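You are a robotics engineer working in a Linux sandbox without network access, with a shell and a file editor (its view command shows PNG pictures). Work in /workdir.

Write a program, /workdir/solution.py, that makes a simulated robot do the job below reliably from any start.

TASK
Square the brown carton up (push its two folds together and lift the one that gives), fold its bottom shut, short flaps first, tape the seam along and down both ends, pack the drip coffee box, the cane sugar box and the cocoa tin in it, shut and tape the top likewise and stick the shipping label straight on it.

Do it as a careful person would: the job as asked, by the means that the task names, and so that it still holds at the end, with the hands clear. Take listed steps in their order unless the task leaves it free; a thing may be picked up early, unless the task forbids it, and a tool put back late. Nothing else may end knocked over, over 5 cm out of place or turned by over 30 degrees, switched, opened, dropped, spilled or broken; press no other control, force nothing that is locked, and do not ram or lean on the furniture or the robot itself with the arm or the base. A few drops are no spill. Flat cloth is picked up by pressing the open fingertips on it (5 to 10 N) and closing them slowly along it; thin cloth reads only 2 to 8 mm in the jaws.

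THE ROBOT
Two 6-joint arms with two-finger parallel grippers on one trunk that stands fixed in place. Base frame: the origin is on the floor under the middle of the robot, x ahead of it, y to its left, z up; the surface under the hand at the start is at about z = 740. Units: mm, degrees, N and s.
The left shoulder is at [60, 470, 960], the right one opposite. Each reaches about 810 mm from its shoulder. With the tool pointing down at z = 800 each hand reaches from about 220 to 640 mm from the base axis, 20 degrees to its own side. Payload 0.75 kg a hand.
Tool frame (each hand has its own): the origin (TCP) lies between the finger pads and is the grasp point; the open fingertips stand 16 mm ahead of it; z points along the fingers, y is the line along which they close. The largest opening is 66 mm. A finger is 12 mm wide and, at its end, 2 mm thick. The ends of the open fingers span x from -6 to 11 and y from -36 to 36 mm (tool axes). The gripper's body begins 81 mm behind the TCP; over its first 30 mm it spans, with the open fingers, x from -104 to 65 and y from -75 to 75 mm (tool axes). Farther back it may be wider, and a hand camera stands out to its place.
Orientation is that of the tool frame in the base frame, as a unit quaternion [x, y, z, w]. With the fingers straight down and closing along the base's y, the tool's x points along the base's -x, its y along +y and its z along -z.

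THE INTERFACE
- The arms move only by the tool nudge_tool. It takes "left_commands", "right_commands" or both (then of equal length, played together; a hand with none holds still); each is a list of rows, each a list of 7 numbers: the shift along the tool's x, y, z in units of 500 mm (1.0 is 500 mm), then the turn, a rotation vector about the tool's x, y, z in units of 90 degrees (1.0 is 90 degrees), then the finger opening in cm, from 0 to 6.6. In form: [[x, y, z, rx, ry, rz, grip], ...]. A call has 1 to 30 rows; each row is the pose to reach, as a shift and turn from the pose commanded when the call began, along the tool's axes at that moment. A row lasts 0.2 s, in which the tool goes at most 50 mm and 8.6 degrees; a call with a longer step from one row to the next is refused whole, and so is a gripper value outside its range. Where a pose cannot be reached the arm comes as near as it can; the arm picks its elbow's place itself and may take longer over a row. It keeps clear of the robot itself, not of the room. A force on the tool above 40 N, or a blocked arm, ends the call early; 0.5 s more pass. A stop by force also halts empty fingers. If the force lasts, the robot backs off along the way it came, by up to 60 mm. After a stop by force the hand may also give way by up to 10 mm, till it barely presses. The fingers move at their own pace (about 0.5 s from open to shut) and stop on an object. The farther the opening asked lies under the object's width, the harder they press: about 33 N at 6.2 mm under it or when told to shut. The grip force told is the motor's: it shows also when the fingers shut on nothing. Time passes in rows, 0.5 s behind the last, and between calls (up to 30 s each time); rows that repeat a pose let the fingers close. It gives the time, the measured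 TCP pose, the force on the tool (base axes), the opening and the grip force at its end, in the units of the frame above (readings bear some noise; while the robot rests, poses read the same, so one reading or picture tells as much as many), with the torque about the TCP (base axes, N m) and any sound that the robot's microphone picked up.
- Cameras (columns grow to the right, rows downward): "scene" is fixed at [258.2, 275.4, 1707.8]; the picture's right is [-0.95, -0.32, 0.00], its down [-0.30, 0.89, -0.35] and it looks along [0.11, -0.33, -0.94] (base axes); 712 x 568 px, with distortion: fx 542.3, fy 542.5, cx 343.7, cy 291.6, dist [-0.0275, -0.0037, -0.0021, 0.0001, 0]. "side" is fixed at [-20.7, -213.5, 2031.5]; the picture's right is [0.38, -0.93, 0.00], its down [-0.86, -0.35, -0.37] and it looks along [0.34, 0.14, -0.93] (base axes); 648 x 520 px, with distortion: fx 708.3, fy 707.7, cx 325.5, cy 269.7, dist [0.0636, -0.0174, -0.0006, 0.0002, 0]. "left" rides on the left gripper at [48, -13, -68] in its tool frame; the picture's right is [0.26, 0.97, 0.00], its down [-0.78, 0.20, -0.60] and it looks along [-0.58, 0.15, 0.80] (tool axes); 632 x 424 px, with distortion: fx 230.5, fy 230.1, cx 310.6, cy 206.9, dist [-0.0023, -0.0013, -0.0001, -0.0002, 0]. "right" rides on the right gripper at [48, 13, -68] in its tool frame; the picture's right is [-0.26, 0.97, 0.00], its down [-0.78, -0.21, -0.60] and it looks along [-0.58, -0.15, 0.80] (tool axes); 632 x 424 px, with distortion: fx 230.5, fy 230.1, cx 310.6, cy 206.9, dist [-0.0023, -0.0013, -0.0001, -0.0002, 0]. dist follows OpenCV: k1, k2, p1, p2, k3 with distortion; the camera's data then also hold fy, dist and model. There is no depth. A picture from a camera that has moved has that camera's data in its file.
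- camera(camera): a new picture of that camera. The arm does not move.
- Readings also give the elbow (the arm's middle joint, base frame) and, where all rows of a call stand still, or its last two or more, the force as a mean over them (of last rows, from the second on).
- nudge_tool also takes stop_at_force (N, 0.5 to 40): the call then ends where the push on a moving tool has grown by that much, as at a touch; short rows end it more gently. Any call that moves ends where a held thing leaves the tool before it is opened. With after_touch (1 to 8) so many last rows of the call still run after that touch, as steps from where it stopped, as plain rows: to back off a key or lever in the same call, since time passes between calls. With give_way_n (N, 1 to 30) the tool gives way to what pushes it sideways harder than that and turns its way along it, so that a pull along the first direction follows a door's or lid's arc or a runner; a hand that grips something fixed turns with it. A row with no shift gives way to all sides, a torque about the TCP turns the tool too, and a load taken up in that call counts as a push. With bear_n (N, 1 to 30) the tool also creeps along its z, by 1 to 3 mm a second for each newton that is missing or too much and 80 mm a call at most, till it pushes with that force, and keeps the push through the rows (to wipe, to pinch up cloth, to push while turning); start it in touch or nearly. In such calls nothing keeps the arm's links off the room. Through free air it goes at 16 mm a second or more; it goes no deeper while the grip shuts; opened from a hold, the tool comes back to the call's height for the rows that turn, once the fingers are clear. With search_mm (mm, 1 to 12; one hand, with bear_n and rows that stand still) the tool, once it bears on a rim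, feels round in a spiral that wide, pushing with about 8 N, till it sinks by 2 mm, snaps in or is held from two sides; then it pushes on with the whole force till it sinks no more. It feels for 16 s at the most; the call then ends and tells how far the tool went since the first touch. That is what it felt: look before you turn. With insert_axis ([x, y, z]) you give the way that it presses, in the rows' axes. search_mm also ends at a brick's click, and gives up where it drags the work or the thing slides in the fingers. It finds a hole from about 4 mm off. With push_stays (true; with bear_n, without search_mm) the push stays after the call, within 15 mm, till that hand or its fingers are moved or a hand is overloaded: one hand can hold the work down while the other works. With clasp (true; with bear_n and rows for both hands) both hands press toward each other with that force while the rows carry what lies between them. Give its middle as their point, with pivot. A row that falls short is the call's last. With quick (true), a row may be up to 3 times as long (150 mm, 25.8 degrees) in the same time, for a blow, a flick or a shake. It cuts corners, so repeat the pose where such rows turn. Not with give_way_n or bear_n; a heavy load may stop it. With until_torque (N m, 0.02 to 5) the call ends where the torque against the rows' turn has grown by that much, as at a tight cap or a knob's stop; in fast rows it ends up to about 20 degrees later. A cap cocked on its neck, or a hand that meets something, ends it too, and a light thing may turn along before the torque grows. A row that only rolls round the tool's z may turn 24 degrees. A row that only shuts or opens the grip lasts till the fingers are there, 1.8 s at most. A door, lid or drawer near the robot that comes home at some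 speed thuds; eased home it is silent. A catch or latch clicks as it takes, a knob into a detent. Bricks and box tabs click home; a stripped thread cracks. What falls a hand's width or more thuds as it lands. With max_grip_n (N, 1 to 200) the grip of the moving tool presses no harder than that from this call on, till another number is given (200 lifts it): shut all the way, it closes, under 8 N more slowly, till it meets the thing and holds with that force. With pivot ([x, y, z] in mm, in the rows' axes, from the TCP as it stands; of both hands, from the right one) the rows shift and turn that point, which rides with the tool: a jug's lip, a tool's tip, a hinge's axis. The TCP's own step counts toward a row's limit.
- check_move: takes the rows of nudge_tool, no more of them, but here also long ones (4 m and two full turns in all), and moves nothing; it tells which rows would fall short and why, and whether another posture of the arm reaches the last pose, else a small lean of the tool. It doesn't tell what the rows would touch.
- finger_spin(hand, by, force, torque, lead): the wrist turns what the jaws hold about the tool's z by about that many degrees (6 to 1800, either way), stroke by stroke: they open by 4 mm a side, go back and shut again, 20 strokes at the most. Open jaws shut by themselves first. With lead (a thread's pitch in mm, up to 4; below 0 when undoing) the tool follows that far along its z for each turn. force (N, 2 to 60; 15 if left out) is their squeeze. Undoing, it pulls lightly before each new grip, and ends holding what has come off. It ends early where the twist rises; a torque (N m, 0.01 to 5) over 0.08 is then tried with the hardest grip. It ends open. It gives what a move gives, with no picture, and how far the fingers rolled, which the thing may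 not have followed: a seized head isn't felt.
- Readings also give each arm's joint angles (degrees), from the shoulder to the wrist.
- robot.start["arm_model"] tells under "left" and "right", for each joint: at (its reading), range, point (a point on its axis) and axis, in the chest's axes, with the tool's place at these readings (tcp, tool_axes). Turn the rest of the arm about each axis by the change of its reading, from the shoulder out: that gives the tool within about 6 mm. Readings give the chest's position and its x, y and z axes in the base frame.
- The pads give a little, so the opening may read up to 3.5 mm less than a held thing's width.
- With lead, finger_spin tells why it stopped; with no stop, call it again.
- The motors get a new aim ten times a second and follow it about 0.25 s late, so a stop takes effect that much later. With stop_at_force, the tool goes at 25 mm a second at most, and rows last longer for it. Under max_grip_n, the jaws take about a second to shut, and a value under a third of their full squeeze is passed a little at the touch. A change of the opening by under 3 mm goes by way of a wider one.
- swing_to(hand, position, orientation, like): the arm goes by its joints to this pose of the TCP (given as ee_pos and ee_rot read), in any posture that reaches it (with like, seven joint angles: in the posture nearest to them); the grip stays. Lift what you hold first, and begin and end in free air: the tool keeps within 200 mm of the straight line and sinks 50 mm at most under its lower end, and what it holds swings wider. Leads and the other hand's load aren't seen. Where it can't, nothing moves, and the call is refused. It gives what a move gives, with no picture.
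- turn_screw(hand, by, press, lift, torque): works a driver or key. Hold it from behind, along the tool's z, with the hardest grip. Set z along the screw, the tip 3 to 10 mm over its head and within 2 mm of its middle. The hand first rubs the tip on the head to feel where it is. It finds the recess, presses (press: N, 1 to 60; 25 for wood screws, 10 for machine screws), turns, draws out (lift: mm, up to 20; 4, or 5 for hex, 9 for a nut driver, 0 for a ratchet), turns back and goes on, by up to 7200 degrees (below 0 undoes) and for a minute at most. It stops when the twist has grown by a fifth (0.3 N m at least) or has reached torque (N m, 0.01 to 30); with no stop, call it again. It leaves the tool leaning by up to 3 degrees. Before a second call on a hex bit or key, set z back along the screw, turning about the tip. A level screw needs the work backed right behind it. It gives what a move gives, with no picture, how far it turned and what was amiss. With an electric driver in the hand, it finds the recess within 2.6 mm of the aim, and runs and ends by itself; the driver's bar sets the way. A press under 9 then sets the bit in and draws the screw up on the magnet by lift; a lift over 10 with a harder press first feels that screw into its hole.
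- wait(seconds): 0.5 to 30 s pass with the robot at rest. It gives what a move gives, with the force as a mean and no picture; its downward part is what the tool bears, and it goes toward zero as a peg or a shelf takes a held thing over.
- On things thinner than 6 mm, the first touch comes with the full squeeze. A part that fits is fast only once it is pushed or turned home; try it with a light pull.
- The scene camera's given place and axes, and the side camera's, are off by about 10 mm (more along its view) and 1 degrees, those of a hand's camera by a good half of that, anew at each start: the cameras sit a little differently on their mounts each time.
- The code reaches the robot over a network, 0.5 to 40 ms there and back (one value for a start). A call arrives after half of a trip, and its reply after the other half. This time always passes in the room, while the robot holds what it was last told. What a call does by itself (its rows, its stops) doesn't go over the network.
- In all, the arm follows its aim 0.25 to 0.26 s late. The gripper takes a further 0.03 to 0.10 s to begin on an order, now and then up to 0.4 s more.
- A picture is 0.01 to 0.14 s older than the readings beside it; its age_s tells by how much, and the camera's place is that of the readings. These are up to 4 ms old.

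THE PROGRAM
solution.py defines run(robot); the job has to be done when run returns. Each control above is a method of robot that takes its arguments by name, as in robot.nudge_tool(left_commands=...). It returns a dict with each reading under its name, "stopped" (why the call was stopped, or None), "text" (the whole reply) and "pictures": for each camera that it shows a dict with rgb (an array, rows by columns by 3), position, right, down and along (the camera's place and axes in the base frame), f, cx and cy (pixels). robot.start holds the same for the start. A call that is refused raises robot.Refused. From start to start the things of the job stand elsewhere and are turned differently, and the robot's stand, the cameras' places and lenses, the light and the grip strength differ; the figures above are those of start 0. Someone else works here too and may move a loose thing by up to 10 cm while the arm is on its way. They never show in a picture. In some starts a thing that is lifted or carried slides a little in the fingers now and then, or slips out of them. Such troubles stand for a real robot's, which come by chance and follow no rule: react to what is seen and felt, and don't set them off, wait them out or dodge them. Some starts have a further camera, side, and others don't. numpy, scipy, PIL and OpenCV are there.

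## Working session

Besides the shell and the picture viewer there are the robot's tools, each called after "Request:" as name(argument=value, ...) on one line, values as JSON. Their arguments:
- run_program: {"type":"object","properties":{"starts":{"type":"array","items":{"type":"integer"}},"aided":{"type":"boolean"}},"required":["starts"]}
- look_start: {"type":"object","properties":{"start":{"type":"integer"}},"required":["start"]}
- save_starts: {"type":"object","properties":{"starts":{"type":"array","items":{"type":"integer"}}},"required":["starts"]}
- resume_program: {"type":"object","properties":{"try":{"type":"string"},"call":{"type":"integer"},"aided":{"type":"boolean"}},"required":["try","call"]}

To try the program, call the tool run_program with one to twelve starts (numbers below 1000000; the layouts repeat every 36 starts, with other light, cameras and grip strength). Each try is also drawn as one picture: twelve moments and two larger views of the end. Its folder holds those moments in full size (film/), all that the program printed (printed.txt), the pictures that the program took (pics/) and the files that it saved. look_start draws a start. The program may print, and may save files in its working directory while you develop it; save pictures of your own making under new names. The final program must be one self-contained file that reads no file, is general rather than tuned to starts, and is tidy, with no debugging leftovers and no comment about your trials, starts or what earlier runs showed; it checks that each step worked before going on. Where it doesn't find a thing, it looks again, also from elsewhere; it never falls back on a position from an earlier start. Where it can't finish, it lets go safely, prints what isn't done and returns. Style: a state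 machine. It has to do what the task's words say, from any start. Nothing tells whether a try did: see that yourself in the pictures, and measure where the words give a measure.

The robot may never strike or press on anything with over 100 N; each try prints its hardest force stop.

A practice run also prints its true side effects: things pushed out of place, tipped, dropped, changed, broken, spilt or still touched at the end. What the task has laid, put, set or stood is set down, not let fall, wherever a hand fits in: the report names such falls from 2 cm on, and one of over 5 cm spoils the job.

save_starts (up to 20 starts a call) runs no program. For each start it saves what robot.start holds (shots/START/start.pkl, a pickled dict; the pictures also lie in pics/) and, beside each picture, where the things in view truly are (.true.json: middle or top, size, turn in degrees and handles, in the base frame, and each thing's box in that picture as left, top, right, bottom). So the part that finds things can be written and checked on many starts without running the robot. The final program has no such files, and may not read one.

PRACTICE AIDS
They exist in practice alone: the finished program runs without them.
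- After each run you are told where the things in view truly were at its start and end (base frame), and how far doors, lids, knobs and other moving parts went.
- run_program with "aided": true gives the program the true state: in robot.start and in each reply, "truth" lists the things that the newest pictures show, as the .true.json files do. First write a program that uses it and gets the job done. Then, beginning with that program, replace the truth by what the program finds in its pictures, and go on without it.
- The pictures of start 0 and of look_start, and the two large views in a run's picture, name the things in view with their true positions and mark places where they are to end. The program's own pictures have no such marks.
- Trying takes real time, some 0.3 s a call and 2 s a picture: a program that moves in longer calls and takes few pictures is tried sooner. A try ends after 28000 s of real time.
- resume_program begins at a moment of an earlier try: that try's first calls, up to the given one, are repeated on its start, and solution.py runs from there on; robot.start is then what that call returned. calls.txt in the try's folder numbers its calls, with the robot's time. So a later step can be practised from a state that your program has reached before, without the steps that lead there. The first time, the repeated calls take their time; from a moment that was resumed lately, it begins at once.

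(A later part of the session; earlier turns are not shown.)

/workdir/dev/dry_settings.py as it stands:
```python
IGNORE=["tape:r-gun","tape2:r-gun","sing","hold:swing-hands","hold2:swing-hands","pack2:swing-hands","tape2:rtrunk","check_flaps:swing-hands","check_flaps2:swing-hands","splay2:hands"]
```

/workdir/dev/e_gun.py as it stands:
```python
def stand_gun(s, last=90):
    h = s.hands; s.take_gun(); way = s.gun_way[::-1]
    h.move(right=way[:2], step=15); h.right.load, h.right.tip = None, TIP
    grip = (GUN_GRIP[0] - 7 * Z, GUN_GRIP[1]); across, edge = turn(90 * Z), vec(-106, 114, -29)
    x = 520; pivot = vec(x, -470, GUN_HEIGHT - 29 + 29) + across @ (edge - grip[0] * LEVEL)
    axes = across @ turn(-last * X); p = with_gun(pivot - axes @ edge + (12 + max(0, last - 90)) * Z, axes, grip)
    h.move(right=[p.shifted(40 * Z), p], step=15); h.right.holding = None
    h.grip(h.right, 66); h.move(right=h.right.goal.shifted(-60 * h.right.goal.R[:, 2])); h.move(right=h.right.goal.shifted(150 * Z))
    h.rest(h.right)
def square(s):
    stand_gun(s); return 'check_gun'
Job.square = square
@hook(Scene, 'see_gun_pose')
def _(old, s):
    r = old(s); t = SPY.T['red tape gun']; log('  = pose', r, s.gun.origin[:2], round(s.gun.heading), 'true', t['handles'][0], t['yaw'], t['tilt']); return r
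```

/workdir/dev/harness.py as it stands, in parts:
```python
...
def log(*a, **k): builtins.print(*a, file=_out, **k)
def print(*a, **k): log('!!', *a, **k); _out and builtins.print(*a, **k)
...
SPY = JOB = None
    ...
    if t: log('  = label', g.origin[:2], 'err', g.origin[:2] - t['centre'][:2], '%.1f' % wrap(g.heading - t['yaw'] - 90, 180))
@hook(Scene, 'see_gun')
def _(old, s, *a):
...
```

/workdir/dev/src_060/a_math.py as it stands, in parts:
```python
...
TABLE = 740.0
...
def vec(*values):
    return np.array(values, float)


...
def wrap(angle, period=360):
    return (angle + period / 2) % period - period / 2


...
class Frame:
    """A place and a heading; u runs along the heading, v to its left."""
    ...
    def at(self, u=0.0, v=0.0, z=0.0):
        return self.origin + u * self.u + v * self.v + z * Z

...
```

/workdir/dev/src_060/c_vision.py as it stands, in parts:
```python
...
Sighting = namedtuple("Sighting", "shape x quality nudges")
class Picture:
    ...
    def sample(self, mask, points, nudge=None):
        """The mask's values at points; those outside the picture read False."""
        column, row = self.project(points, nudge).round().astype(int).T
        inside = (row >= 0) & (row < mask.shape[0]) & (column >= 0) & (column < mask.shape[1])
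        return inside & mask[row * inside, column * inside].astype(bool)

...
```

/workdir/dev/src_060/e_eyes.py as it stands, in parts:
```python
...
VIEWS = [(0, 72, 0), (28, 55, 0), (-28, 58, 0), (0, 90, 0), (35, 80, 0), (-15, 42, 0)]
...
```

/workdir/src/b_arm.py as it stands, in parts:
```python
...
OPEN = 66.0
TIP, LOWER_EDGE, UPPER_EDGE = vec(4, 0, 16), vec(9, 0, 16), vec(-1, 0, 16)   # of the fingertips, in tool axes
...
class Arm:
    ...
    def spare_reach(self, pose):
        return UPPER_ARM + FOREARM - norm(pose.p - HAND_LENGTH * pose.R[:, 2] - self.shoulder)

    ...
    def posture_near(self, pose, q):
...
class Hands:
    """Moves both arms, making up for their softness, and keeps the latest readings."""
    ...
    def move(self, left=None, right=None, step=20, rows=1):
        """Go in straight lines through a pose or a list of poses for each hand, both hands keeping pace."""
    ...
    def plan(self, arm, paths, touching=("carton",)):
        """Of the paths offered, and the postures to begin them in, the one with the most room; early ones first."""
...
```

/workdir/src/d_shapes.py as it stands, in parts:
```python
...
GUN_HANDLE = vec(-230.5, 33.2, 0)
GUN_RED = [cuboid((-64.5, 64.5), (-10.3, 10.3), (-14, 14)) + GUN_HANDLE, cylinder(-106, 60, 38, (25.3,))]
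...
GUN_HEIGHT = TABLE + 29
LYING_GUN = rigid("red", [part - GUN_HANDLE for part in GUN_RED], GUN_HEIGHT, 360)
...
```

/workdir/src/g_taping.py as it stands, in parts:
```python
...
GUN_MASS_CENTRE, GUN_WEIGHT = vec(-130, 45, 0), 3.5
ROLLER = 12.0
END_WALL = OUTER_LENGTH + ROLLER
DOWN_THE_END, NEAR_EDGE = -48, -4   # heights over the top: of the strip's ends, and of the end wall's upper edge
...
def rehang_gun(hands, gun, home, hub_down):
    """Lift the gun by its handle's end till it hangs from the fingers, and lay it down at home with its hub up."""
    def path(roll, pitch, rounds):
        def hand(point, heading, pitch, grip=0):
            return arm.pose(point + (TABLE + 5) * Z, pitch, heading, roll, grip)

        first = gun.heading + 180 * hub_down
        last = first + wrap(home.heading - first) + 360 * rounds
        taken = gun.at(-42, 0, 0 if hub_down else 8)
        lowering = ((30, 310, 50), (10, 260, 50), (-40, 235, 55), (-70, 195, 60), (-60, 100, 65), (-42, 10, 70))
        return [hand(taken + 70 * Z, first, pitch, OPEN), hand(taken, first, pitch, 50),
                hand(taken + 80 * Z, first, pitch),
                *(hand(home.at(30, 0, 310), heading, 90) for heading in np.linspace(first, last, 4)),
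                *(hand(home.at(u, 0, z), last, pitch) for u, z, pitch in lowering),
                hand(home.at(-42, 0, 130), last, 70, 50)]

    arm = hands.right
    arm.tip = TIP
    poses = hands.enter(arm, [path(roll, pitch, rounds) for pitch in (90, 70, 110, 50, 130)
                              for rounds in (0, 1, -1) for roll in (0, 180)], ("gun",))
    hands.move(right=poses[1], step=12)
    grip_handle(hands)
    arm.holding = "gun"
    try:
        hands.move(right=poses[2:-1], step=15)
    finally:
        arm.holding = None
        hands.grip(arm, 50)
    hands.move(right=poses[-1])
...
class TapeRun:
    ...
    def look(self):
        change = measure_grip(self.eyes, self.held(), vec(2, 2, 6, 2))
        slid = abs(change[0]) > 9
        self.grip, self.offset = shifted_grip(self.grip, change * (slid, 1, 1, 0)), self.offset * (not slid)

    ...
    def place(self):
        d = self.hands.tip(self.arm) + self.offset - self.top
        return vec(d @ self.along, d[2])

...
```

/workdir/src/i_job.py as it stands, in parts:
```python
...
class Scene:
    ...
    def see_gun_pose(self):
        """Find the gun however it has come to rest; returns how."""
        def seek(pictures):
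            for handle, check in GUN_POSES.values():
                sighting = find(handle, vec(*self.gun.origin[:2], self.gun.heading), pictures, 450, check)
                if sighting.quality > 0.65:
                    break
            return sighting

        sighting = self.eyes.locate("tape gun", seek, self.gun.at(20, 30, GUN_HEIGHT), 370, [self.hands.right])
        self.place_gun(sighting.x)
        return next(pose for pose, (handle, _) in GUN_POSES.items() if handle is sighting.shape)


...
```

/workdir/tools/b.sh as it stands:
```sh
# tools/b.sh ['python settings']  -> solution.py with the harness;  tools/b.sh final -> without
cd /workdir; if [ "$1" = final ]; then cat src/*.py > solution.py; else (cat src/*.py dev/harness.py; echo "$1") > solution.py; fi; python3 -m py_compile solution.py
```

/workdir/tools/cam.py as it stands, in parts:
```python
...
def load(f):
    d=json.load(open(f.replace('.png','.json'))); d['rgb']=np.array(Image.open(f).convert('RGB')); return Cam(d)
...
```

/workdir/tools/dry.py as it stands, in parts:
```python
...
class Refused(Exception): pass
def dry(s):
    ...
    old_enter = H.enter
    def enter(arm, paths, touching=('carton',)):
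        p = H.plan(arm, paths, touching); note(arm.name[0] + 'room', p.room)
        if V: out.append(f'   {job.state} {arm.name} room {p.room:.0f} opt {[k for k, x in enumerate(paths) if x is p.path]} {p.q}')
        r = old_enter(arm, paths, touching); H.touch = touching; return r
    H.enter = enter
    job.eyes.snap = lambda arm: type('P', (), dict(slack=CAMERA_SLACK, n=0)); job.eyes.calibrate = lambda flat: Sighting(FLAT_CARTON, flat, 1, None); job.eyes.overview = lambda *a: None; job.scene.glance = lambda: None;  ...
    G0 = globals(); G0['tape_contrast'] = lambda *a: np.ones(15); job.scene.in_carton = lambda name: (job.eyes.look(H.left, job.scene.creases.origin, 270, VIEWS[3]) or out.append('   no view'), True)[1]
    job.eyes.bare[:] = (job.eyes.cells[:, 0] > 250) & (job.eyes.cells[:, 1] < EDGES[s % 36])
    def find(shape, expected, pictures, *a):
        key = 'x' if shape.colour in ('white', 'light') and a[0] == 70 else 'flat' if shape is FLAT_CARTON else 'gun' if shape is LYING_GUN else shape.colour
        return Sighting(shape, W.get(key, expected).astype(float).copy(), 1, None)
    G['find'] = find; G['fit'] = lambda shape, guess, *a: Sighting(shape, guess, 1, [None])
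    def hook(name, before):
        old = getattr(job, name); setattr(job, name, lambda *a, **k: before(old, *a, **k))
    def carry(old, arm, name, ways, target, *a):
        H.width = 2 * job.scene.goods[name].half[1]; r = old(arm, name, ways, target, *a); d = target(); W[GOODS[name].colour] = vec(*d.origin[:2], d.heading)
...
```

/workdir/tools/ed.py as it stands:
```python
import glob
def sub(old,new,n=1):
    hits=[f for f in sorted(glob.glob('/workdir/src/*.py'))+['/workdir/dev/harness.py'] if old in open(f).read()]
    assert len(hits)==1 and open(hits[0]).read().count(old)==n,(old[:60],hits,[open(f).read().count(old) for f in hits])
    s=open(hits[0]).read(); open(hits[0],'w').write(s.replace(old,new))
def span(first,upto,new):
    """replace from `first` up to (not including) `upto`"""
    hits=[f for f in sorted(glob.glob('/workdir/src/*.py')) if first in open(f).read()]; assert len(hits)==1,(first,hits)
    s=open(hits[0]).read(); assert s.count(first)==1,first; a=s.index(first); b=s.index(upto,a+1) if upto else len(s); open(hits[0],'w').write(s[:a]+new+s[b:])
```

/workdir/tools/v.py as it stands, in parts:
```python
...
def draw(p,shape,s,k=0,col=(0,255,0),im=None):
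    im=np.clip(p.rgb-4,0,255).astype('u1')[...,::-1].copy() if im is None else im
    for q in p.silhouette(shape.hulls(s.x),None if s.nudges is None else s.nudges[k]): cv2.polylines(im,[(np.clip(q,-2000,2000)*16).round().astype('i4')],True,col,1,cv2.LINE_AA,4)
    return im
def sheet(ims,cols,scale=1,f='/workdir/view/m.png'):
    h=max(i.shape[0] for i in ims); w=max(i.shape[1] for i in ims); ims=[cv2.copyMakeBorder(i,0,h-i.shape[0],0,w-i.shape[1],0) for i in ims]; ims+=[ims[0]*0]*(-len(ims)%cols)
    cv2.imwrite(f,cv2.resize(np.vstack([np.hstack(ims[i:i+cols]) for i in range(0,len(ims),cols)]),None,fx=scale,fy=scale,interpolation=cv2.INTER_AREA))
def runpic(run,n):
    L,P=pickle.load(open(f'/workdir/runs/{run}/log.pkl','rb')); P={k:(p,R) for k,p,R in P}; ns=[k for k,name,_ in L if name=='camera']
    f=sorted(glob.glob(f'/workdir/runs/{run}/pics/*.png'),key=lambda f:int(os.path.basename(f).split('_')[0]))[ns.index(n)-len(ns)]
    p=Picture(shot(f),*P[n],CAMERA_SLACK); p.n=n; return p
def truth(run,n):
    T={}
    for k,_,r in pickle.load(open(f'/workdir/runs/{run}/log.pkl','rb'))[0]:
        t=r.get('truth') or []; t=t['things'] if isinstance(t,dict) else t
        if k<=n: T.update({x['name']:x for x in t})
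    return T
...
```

```bash
cd /workdir; cat > dev/t_rehang.py <<'E'
exec(open('/workdir/tools/v.py').read())
h=Hands(type('R',(),dict(start=pickle.load(open('shots/0/start.pkl','rb')))))
arm=h.right
class Got(Exception): pass
def enter(arm,paths,t): raise Got(h.plan(arm,paths,t),paths)
h.enter=enter
for home in [(300,-480,0),(300,-600,20),(357,-514,9),(345,-488,-4),(400,-550,30),(460,-610,20),(460,-480,-10)]:
    out=[]
    for gun in [(476,-582,50),(320,-543,22),(560,-440,42),(440,-480,100),(500,-400,-60),(450,-500,170)]:
        for down in (0,1):
            try: rehang_gun(h,Frame(*gun),Frame(*home),down)
            except Got as e: p,paths=e.args; out.append('%4.0f'%p.room)
    print(home,*out)
try: rehang_gun(h,Frame(476,-582,50),Frame(357,-514,9),0)
except Got as e:
    p,paths=e.args; q=p.q
    for pose in p.path: q=arm.posture_near(pose,q); print(q.round(), round(arm.spare_reach(pose)))
E
python3 dev/t_rehang.py
```

```text
(300, -480, 0)  -33  -33  -33  -33  -33  -33  -33  -33  -33  -33  -33  -33
(300, -600, 20)   -9  -10   -9   -9   -9   -9   -9  -10  -10   -9   -9  -10
(357, -514, 9)  -12  -12  -12  -12  -12  -12  -12  -12  -12  -12  -15  -12
(345, -488, -4)    4    4    4    4    4    4    4    4    4    4   -2    4
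(400, -550, 30)   14   14   12   14   14   14   14   14   14   14   14   14
(460, -610, 20)   14   14   12   14   14   14   14   14   14   14   14   14
(460, -480, -10)   14   14   14   13   14   14   14   14   14   14    0   14
[-20.  23. 103.   0.  54. -70.] 182
[-20.  31. 105.   0.  44. -70.] 190
[-20.  22. 102.   0.  56. -70.] 180
[ -6.  -5.  94.   0.  91. -56.] 152
[ -6.  -5.  94.   0.  91. -43.] 151
[ -7.  -5.  94.   0.  91. -29.] 151
[ -7.  -5.  94.   0.  91. -16.] 151
[-17. -30. 125.  22.  50. -35.] 274
[-20. -32. 136.  27.  43. -44.] 324
[-27. -38. 142.  26.  49. -48.] 354
[-30. -38. 148.  25.  48. -52.] 384
[-24. -18. 156.  33.  25. -61.] 421
[ -18.    9.  154.   96.    9. -122.] 410
[-18. -19. 147.  16.  35. -39.] 376
```

```bash
cd /workdir; cat > /tmp/e.py <<'E'
exec(open('/workdir/tools/ed.py').read())
span('    def path(roll, pitch, rounds):','    hands.move(right=poses[1], step=12)','''    def path(roll, pitch, rounds):
        def hand(point, heading, pitch, grip=0):
            return arm.pose(point + (TABLE + 5) * Z, pitch, heading, roll, grip)

        first = gun.heading + 180 * hub_down
        last = first + wrap(home.heading - first) + 360 * rounds
        taken = gun.at(-42, 0, 0 if hub_down else 8)
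        return [hand(taken + 70 * Z, first, pitch, OPEN), hand(taken, first, pitch, 50),
                hand(taken + 80 * Z, first, pitch),
                *(hand(over.at(30, 0, 310), heading, 90) for heading in np.linspace(first, last, 4)),
                *(hand(over.at(u, 0, z), last, pitch) for u, z, pitch in LOWERING),
                hand(home.at(-42, 0, 10), last, 85), hand(home.at(-42, 0, 130), last, 85, 50)]

    arm = hands.right
    arm.tip = TIP
    over = Frame(*home.at(max(0, 420 - home.origin[0]))[:2], home.heading)   # from there it is drawn home
    poses = hands.enter(arm, [path(roll, pitch, rounds) for pitch in (90, 70, 110, 50, 130)
                              for rounds in (0, 1, -1) for roll in (0, 180)], ("gun",))
''')
sub('''ROLLER = 12.0
''','''LOWERING = ((30, 310, 50), (10, 260, 50), (-40, 235, 55), (-70, 195, 60), (-60, 100, 65))   # a hanging gun: u, z, pitch
ROLLER = 12.0
''')
E
python3 /tmp/e.py; python3 dev/t_rehang.py | head -7;  tools/b.sh "$(cat dev/e_gun.py)
STOP=('check_tape',)
RESUME=('068_start26',154)"
```

```text
(300, -480, 0)    0    0    0    0    0    0    0    0    0    0    0    0
(300, -600, 20)    5    5    5    5    5    5    5    5    5    5    5    0
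(357, -514, 9)   14   14   14   13   14   14   14   14   14   14    5   14
(345, -488, -4)   14   14   14   13   14   14   14   14   14   14   -2   14
(400, -550, 30)   14   14   12   14   14   14   14   14   14   14   14   14
(460, -610, 20)   14   14   12   14   14   14   14   14   14   14   14   14
(460, -480, -10)   14   14   14   13   14   14   14   14   14   14    0   14
```

Request:
resume_program(try="068_start26", call=154, aided=true)

```text
start 26: the program ran to its end; ended at 281 s after 17 calls; force stops 0; side effects: none; picture: runs/069_start26/film.png
truly, at the start (base frame, mm): brown carton middle [396.0, -138.0, 742.0], turned -103.0 degrees; drip coffee box middle [306.0, 79.0, 761.0], turned -83.0 degrees; brown carton inside top [353.0, -128.0, 818.0], turned -103.0 degrees; cane sugar box middle [337.0, 245.0, 755.0], turned 47.0 degrees; cocoa tin middle [520.0, 18.0, 760.0], turned 157.0 degrees; shipping label middle [473.0, 199.0, 815.0], turned -87.0 degrees; brown carton left bottom flap middle [321.0, -89.0, 748.0], turned to 0.0 degrees (shut 90.0, open 0.0); brown carton front bottom flap middle [310.0, -118.0, 742.0], turned to 0.0 degrees (shut 90.0, open 0.0); brown carton left wall middle [403.0, -108.0, 748.0], turned to 2.0 degrees (shut 90.0, open 0.0); label feeder middle [506.0, 200.0, 777.0], turned -87.0 degrees; brown carton left top flap middle [486.0, -128.0, 748.0], turned to 0.0 degrees (shut 90.0, open 0.0); brown carton back bottom flap middle [276.0, -264.0, 751.0], turned to 0.0 degrees (shut 90.0, open 0.0); brown carton back wall middle [362.0, -284.0, 751.0], turned to 178.0 degrees (shut 90.0, open 0.0); brown carton front top flap middle [483.0, -158.0, 742.0], turned to 0.0 degrees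 (shut 90.0, open 0.0); brown carton right bottom flap middle [273.0, -294.0, 744.0], turned to -0.0 degrees (shut 90.0, open 0.0); brown carton back top flap middle [449.0, -304.0, 751.0], turned to 0.0 degrees (shut 90.0, open 0.0)
truly, at the end (base frame, mm): brown carton middle [367.0, -40.0, 742.0], turned -79.0 degrees; drip coffee box middle [473.0, 404.0, 761.0], turned 1.0 degrees; brown carton inside top [323.0, -49.0, 818.0], turned -79.0 degrees; cane sugar box middle [326.0, 403.0, 755.0], turned 0.0 degrees; cocoa tin middle [311.0, 301.0, 760.0], turned 122.0 degrees; shipping label middle [473.0, 199.0, 815.0], turned -87.0 degrees
truly, parts that move: brown carton left bottom flap turns from 90 (shut) to 0 (open) degrees: 0 at the start, 0 to 0 on the way, 0 at the end; brown carton front bottom flap turns from 90 (shut) to 0 (open) degrees: 0 at the start, 0 to 0.2 on the way, 0.2 at the end; brown carton left wall turns from 90 (shut) to 0 (open) degrees: 2 at the start, 2 to 2 on the way, 2 at the end; brown carton left top flap turns from 90 (shut) to 0 (open) degrees: 0 at the start, 0 to 0 on the way, 0 at the end; brown carton back bottom flap turns from 90 (shut) to 0 (open) degrees: 0 at the start, 0 to 0 on the way, 0 at the end; brown carton back wall turns from 90 (shut) to 0 (open) degrees: 178 at the start, 178 to 178 on the way, 178 at the end; brown carton front top flap turns from 90 (shut) to 0 (open) degrees: 0 at the start, 0 to 0.2 on the way, 0.2 at the end; brown carton right bottom flap turns from 90 (shut) to 0 (open) degrees: -0 at the start, -0 to -0 on the way, 0 at the end
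```

```bash
cd /workdir; cat runs/069_start26/out.txt | cut -c1-140 | head -40; grep -A12 '# 139 check_gun' runs/068_start23/out.txt | head -6
```

```text
# 154 check_gun t=247 real=278
   m156 r [ 215 -479 1011] e[-2 -1 -1] F[1 2 2] g66 
  find [158] red q 0.94 [ 438.  -585.1   38.6] 0.1s
  = pose hub up [ 438.  -585.1] 39 true [433.0, -590.0, 769.0] 40.0 0
  enter 158 right room 14 option [0] [-22  17 113   0  50 -60]
   m160 r [ 404 -612  754] e[-1  0  1] F[ 0 -1  0] g50 
   m161 r [ 405 -612  754] e[ 0 -1  1] F[ 1 -1  3] g22 
   m164 r [ 319 -520  754] e[ 2  0 -1] F[-3  0  5] g22 
   m165 r [ 318 -519  753] e[ 1  1 -2] F[-2  0  2] g50 
   m166 r [ 317 -519  874] e[ 0  2 -1] F[ 0 -1 -2] g50 
# 166 check_gun t=275 real=317
   m168 r [ 239 -467 1012] e[0 0 0] F[ 0  0 -3] g66 
  find [170] red q 0.97 [ 360.8 -509.1    9. ] 0.1s
  = pose hub up [ 360.8 -509.1] 9 true [353.0, -510.0, 769.0] 9.0 0
# 170 check_tape t=279 real=323
# 171 end t=281 real=325
# 139 check_gun t=220 real=332
   m141 r [ 257 -489 1011] e[ 0 -2 -1] F[1 0 1] g66 
  find [143] red q 0.37 [ 576.5 -442.2  221.4] 0.5s
  find [143] red q 0.00 [ 418.2 -535.    89.4] 0.6s
  find [143] red q 0.86 [ 521.3 -549.    70.9] 0.5s
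  = pose hub down [ 521.3 -549. ] 71 true [501.0, -556.0, 769.0] 66.0 0
```

View /workdir/runs/068_start23/see_0143.jpg

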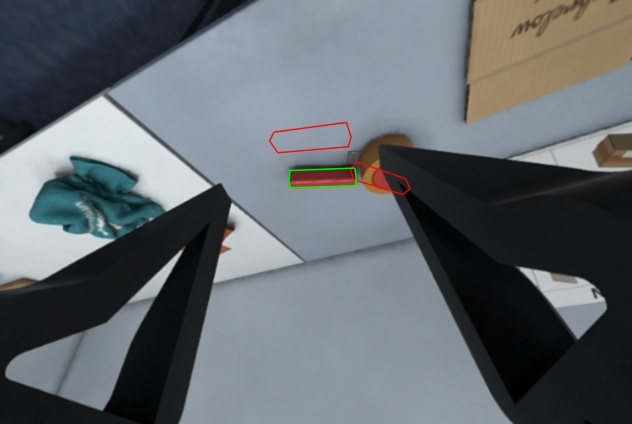

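```bash
cd /workdir; cat > /tmp/e.py <<'E'
exec(open('/workdir/tools/ed.py').read())
sub('''                if sighting.quality > 0.65:
                    break
            return sighting
''','''                if sighting.quality > 0.65:
                    break
            roll = Frame(*sighting.x, GUN_HEIGHT).place(GUN_RED[1] - GUN_HANDLE)
            in_view = pictures[0].sample(pictures[0].value > 45, roll).mean() > 0.85
            return sighting if in_view else sighting._replace(quality=min(sighting.quality, 0.45))
''')
sub('self.gun.at(20, 30, GUN_HEIGHT), 370','self.gun.at(50, 15, GUN_HEIGHT), 370')
E
python3 /tmp/e.py; cat > dev/t_gund.py <<'E'
exec(open('/workdir/tools/v.py').read())
ims=[]
for run,ns in (('069_start26',[170]),('068_start23',[129,136,143,158,173]),('068_start20',[136,143,156]),('067_start21',[92])):
    for n in ns:
        p=runpic(run,n); g=truth(run,n)['red tape gun']; x=vec(*g['handles'][0][:2],g['yaw'])
        roll = Frame(*x, GUN_HEIGHT).place(GUN_RED[1] - GUN_HANDLE); print(run,n,p.sample(p.value>45,roll).mean())
        ims.append(draw(p,LYING_GUN,Sighting(None,x,1,None)))
sheet(ims[:9],3,.6)
E
python3 dev/t_gund.py
```

```text
069_start26 170 1.0
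068_start23 129 1.0
068_start23 136 1.0
068_start23 143 0.65
068_start23 158 1.0
068_start23 173 1.0
068_start20 136 0.55
068_start20 143 1.0
068_start20 156 1.0
067_start21 92 1.0
```

View /workdir/view/m.png

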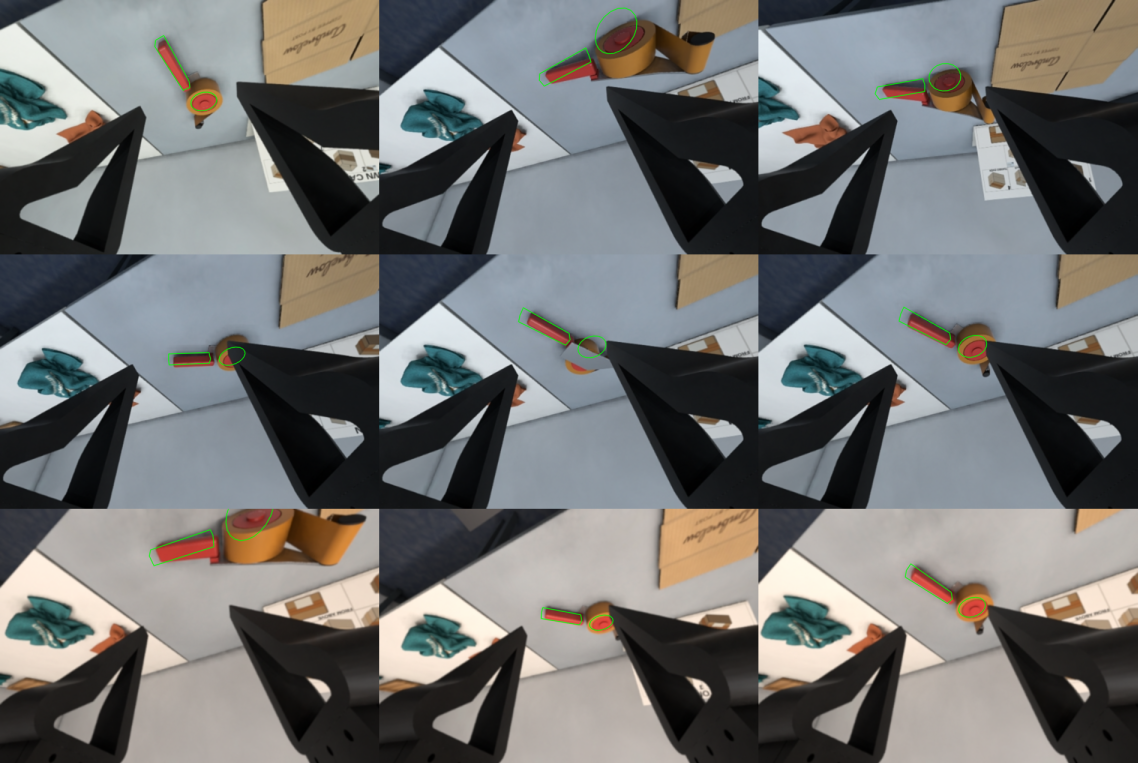

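```bash
cd /workdir; cat > /tmp/e.py <<'E'
exec(open('/workdir/tools/ed.py').read())
sub('self.gun.at(50, 15, GUN_HEIGHT), 370','self.gun.at(90, 17, GUN_HEIGHT), 370')
sub('''@hook(Scene, 'see_gun')''','''@hook(Scene, 'see_gun_pose')
def _(old, s):
    r = old(s); t = SPY.T.get('red tape gun'); log('  = pose', r, s.gun.origin[:2], round(s.gun.heading), *(['true', t['handles'][0], t['yaw'], t['tilt']] if t else [])); return r
@hook(Scene, 'see_gun')''')
E
python3 /tmp/e.py; python3 - <<'E'
s=open('/workdir/tools/dry.py').read()
s=s.replace("    job.eyes.bare[:] =","    job.scene.see_gun_pose = lambda: (job.eyes.look(H.right, job.scene.gun.at(90, 17, GUN_HEIGHT), 370, VIEWS[0]) or out.append('   no gun view'), 'hub up')[1]\n    job.eyes.bare[:] =")
open('/workdir/tools/dry.py','w').write(s)
E
nproc; (timeout 1500 python3 tools/dry.py > /tmp/dry.txt 2>&1 &) ; tools/b.sh; mkdir -p dev/src_070; cp src/*.py dev/src_070/
```

```text
2
```

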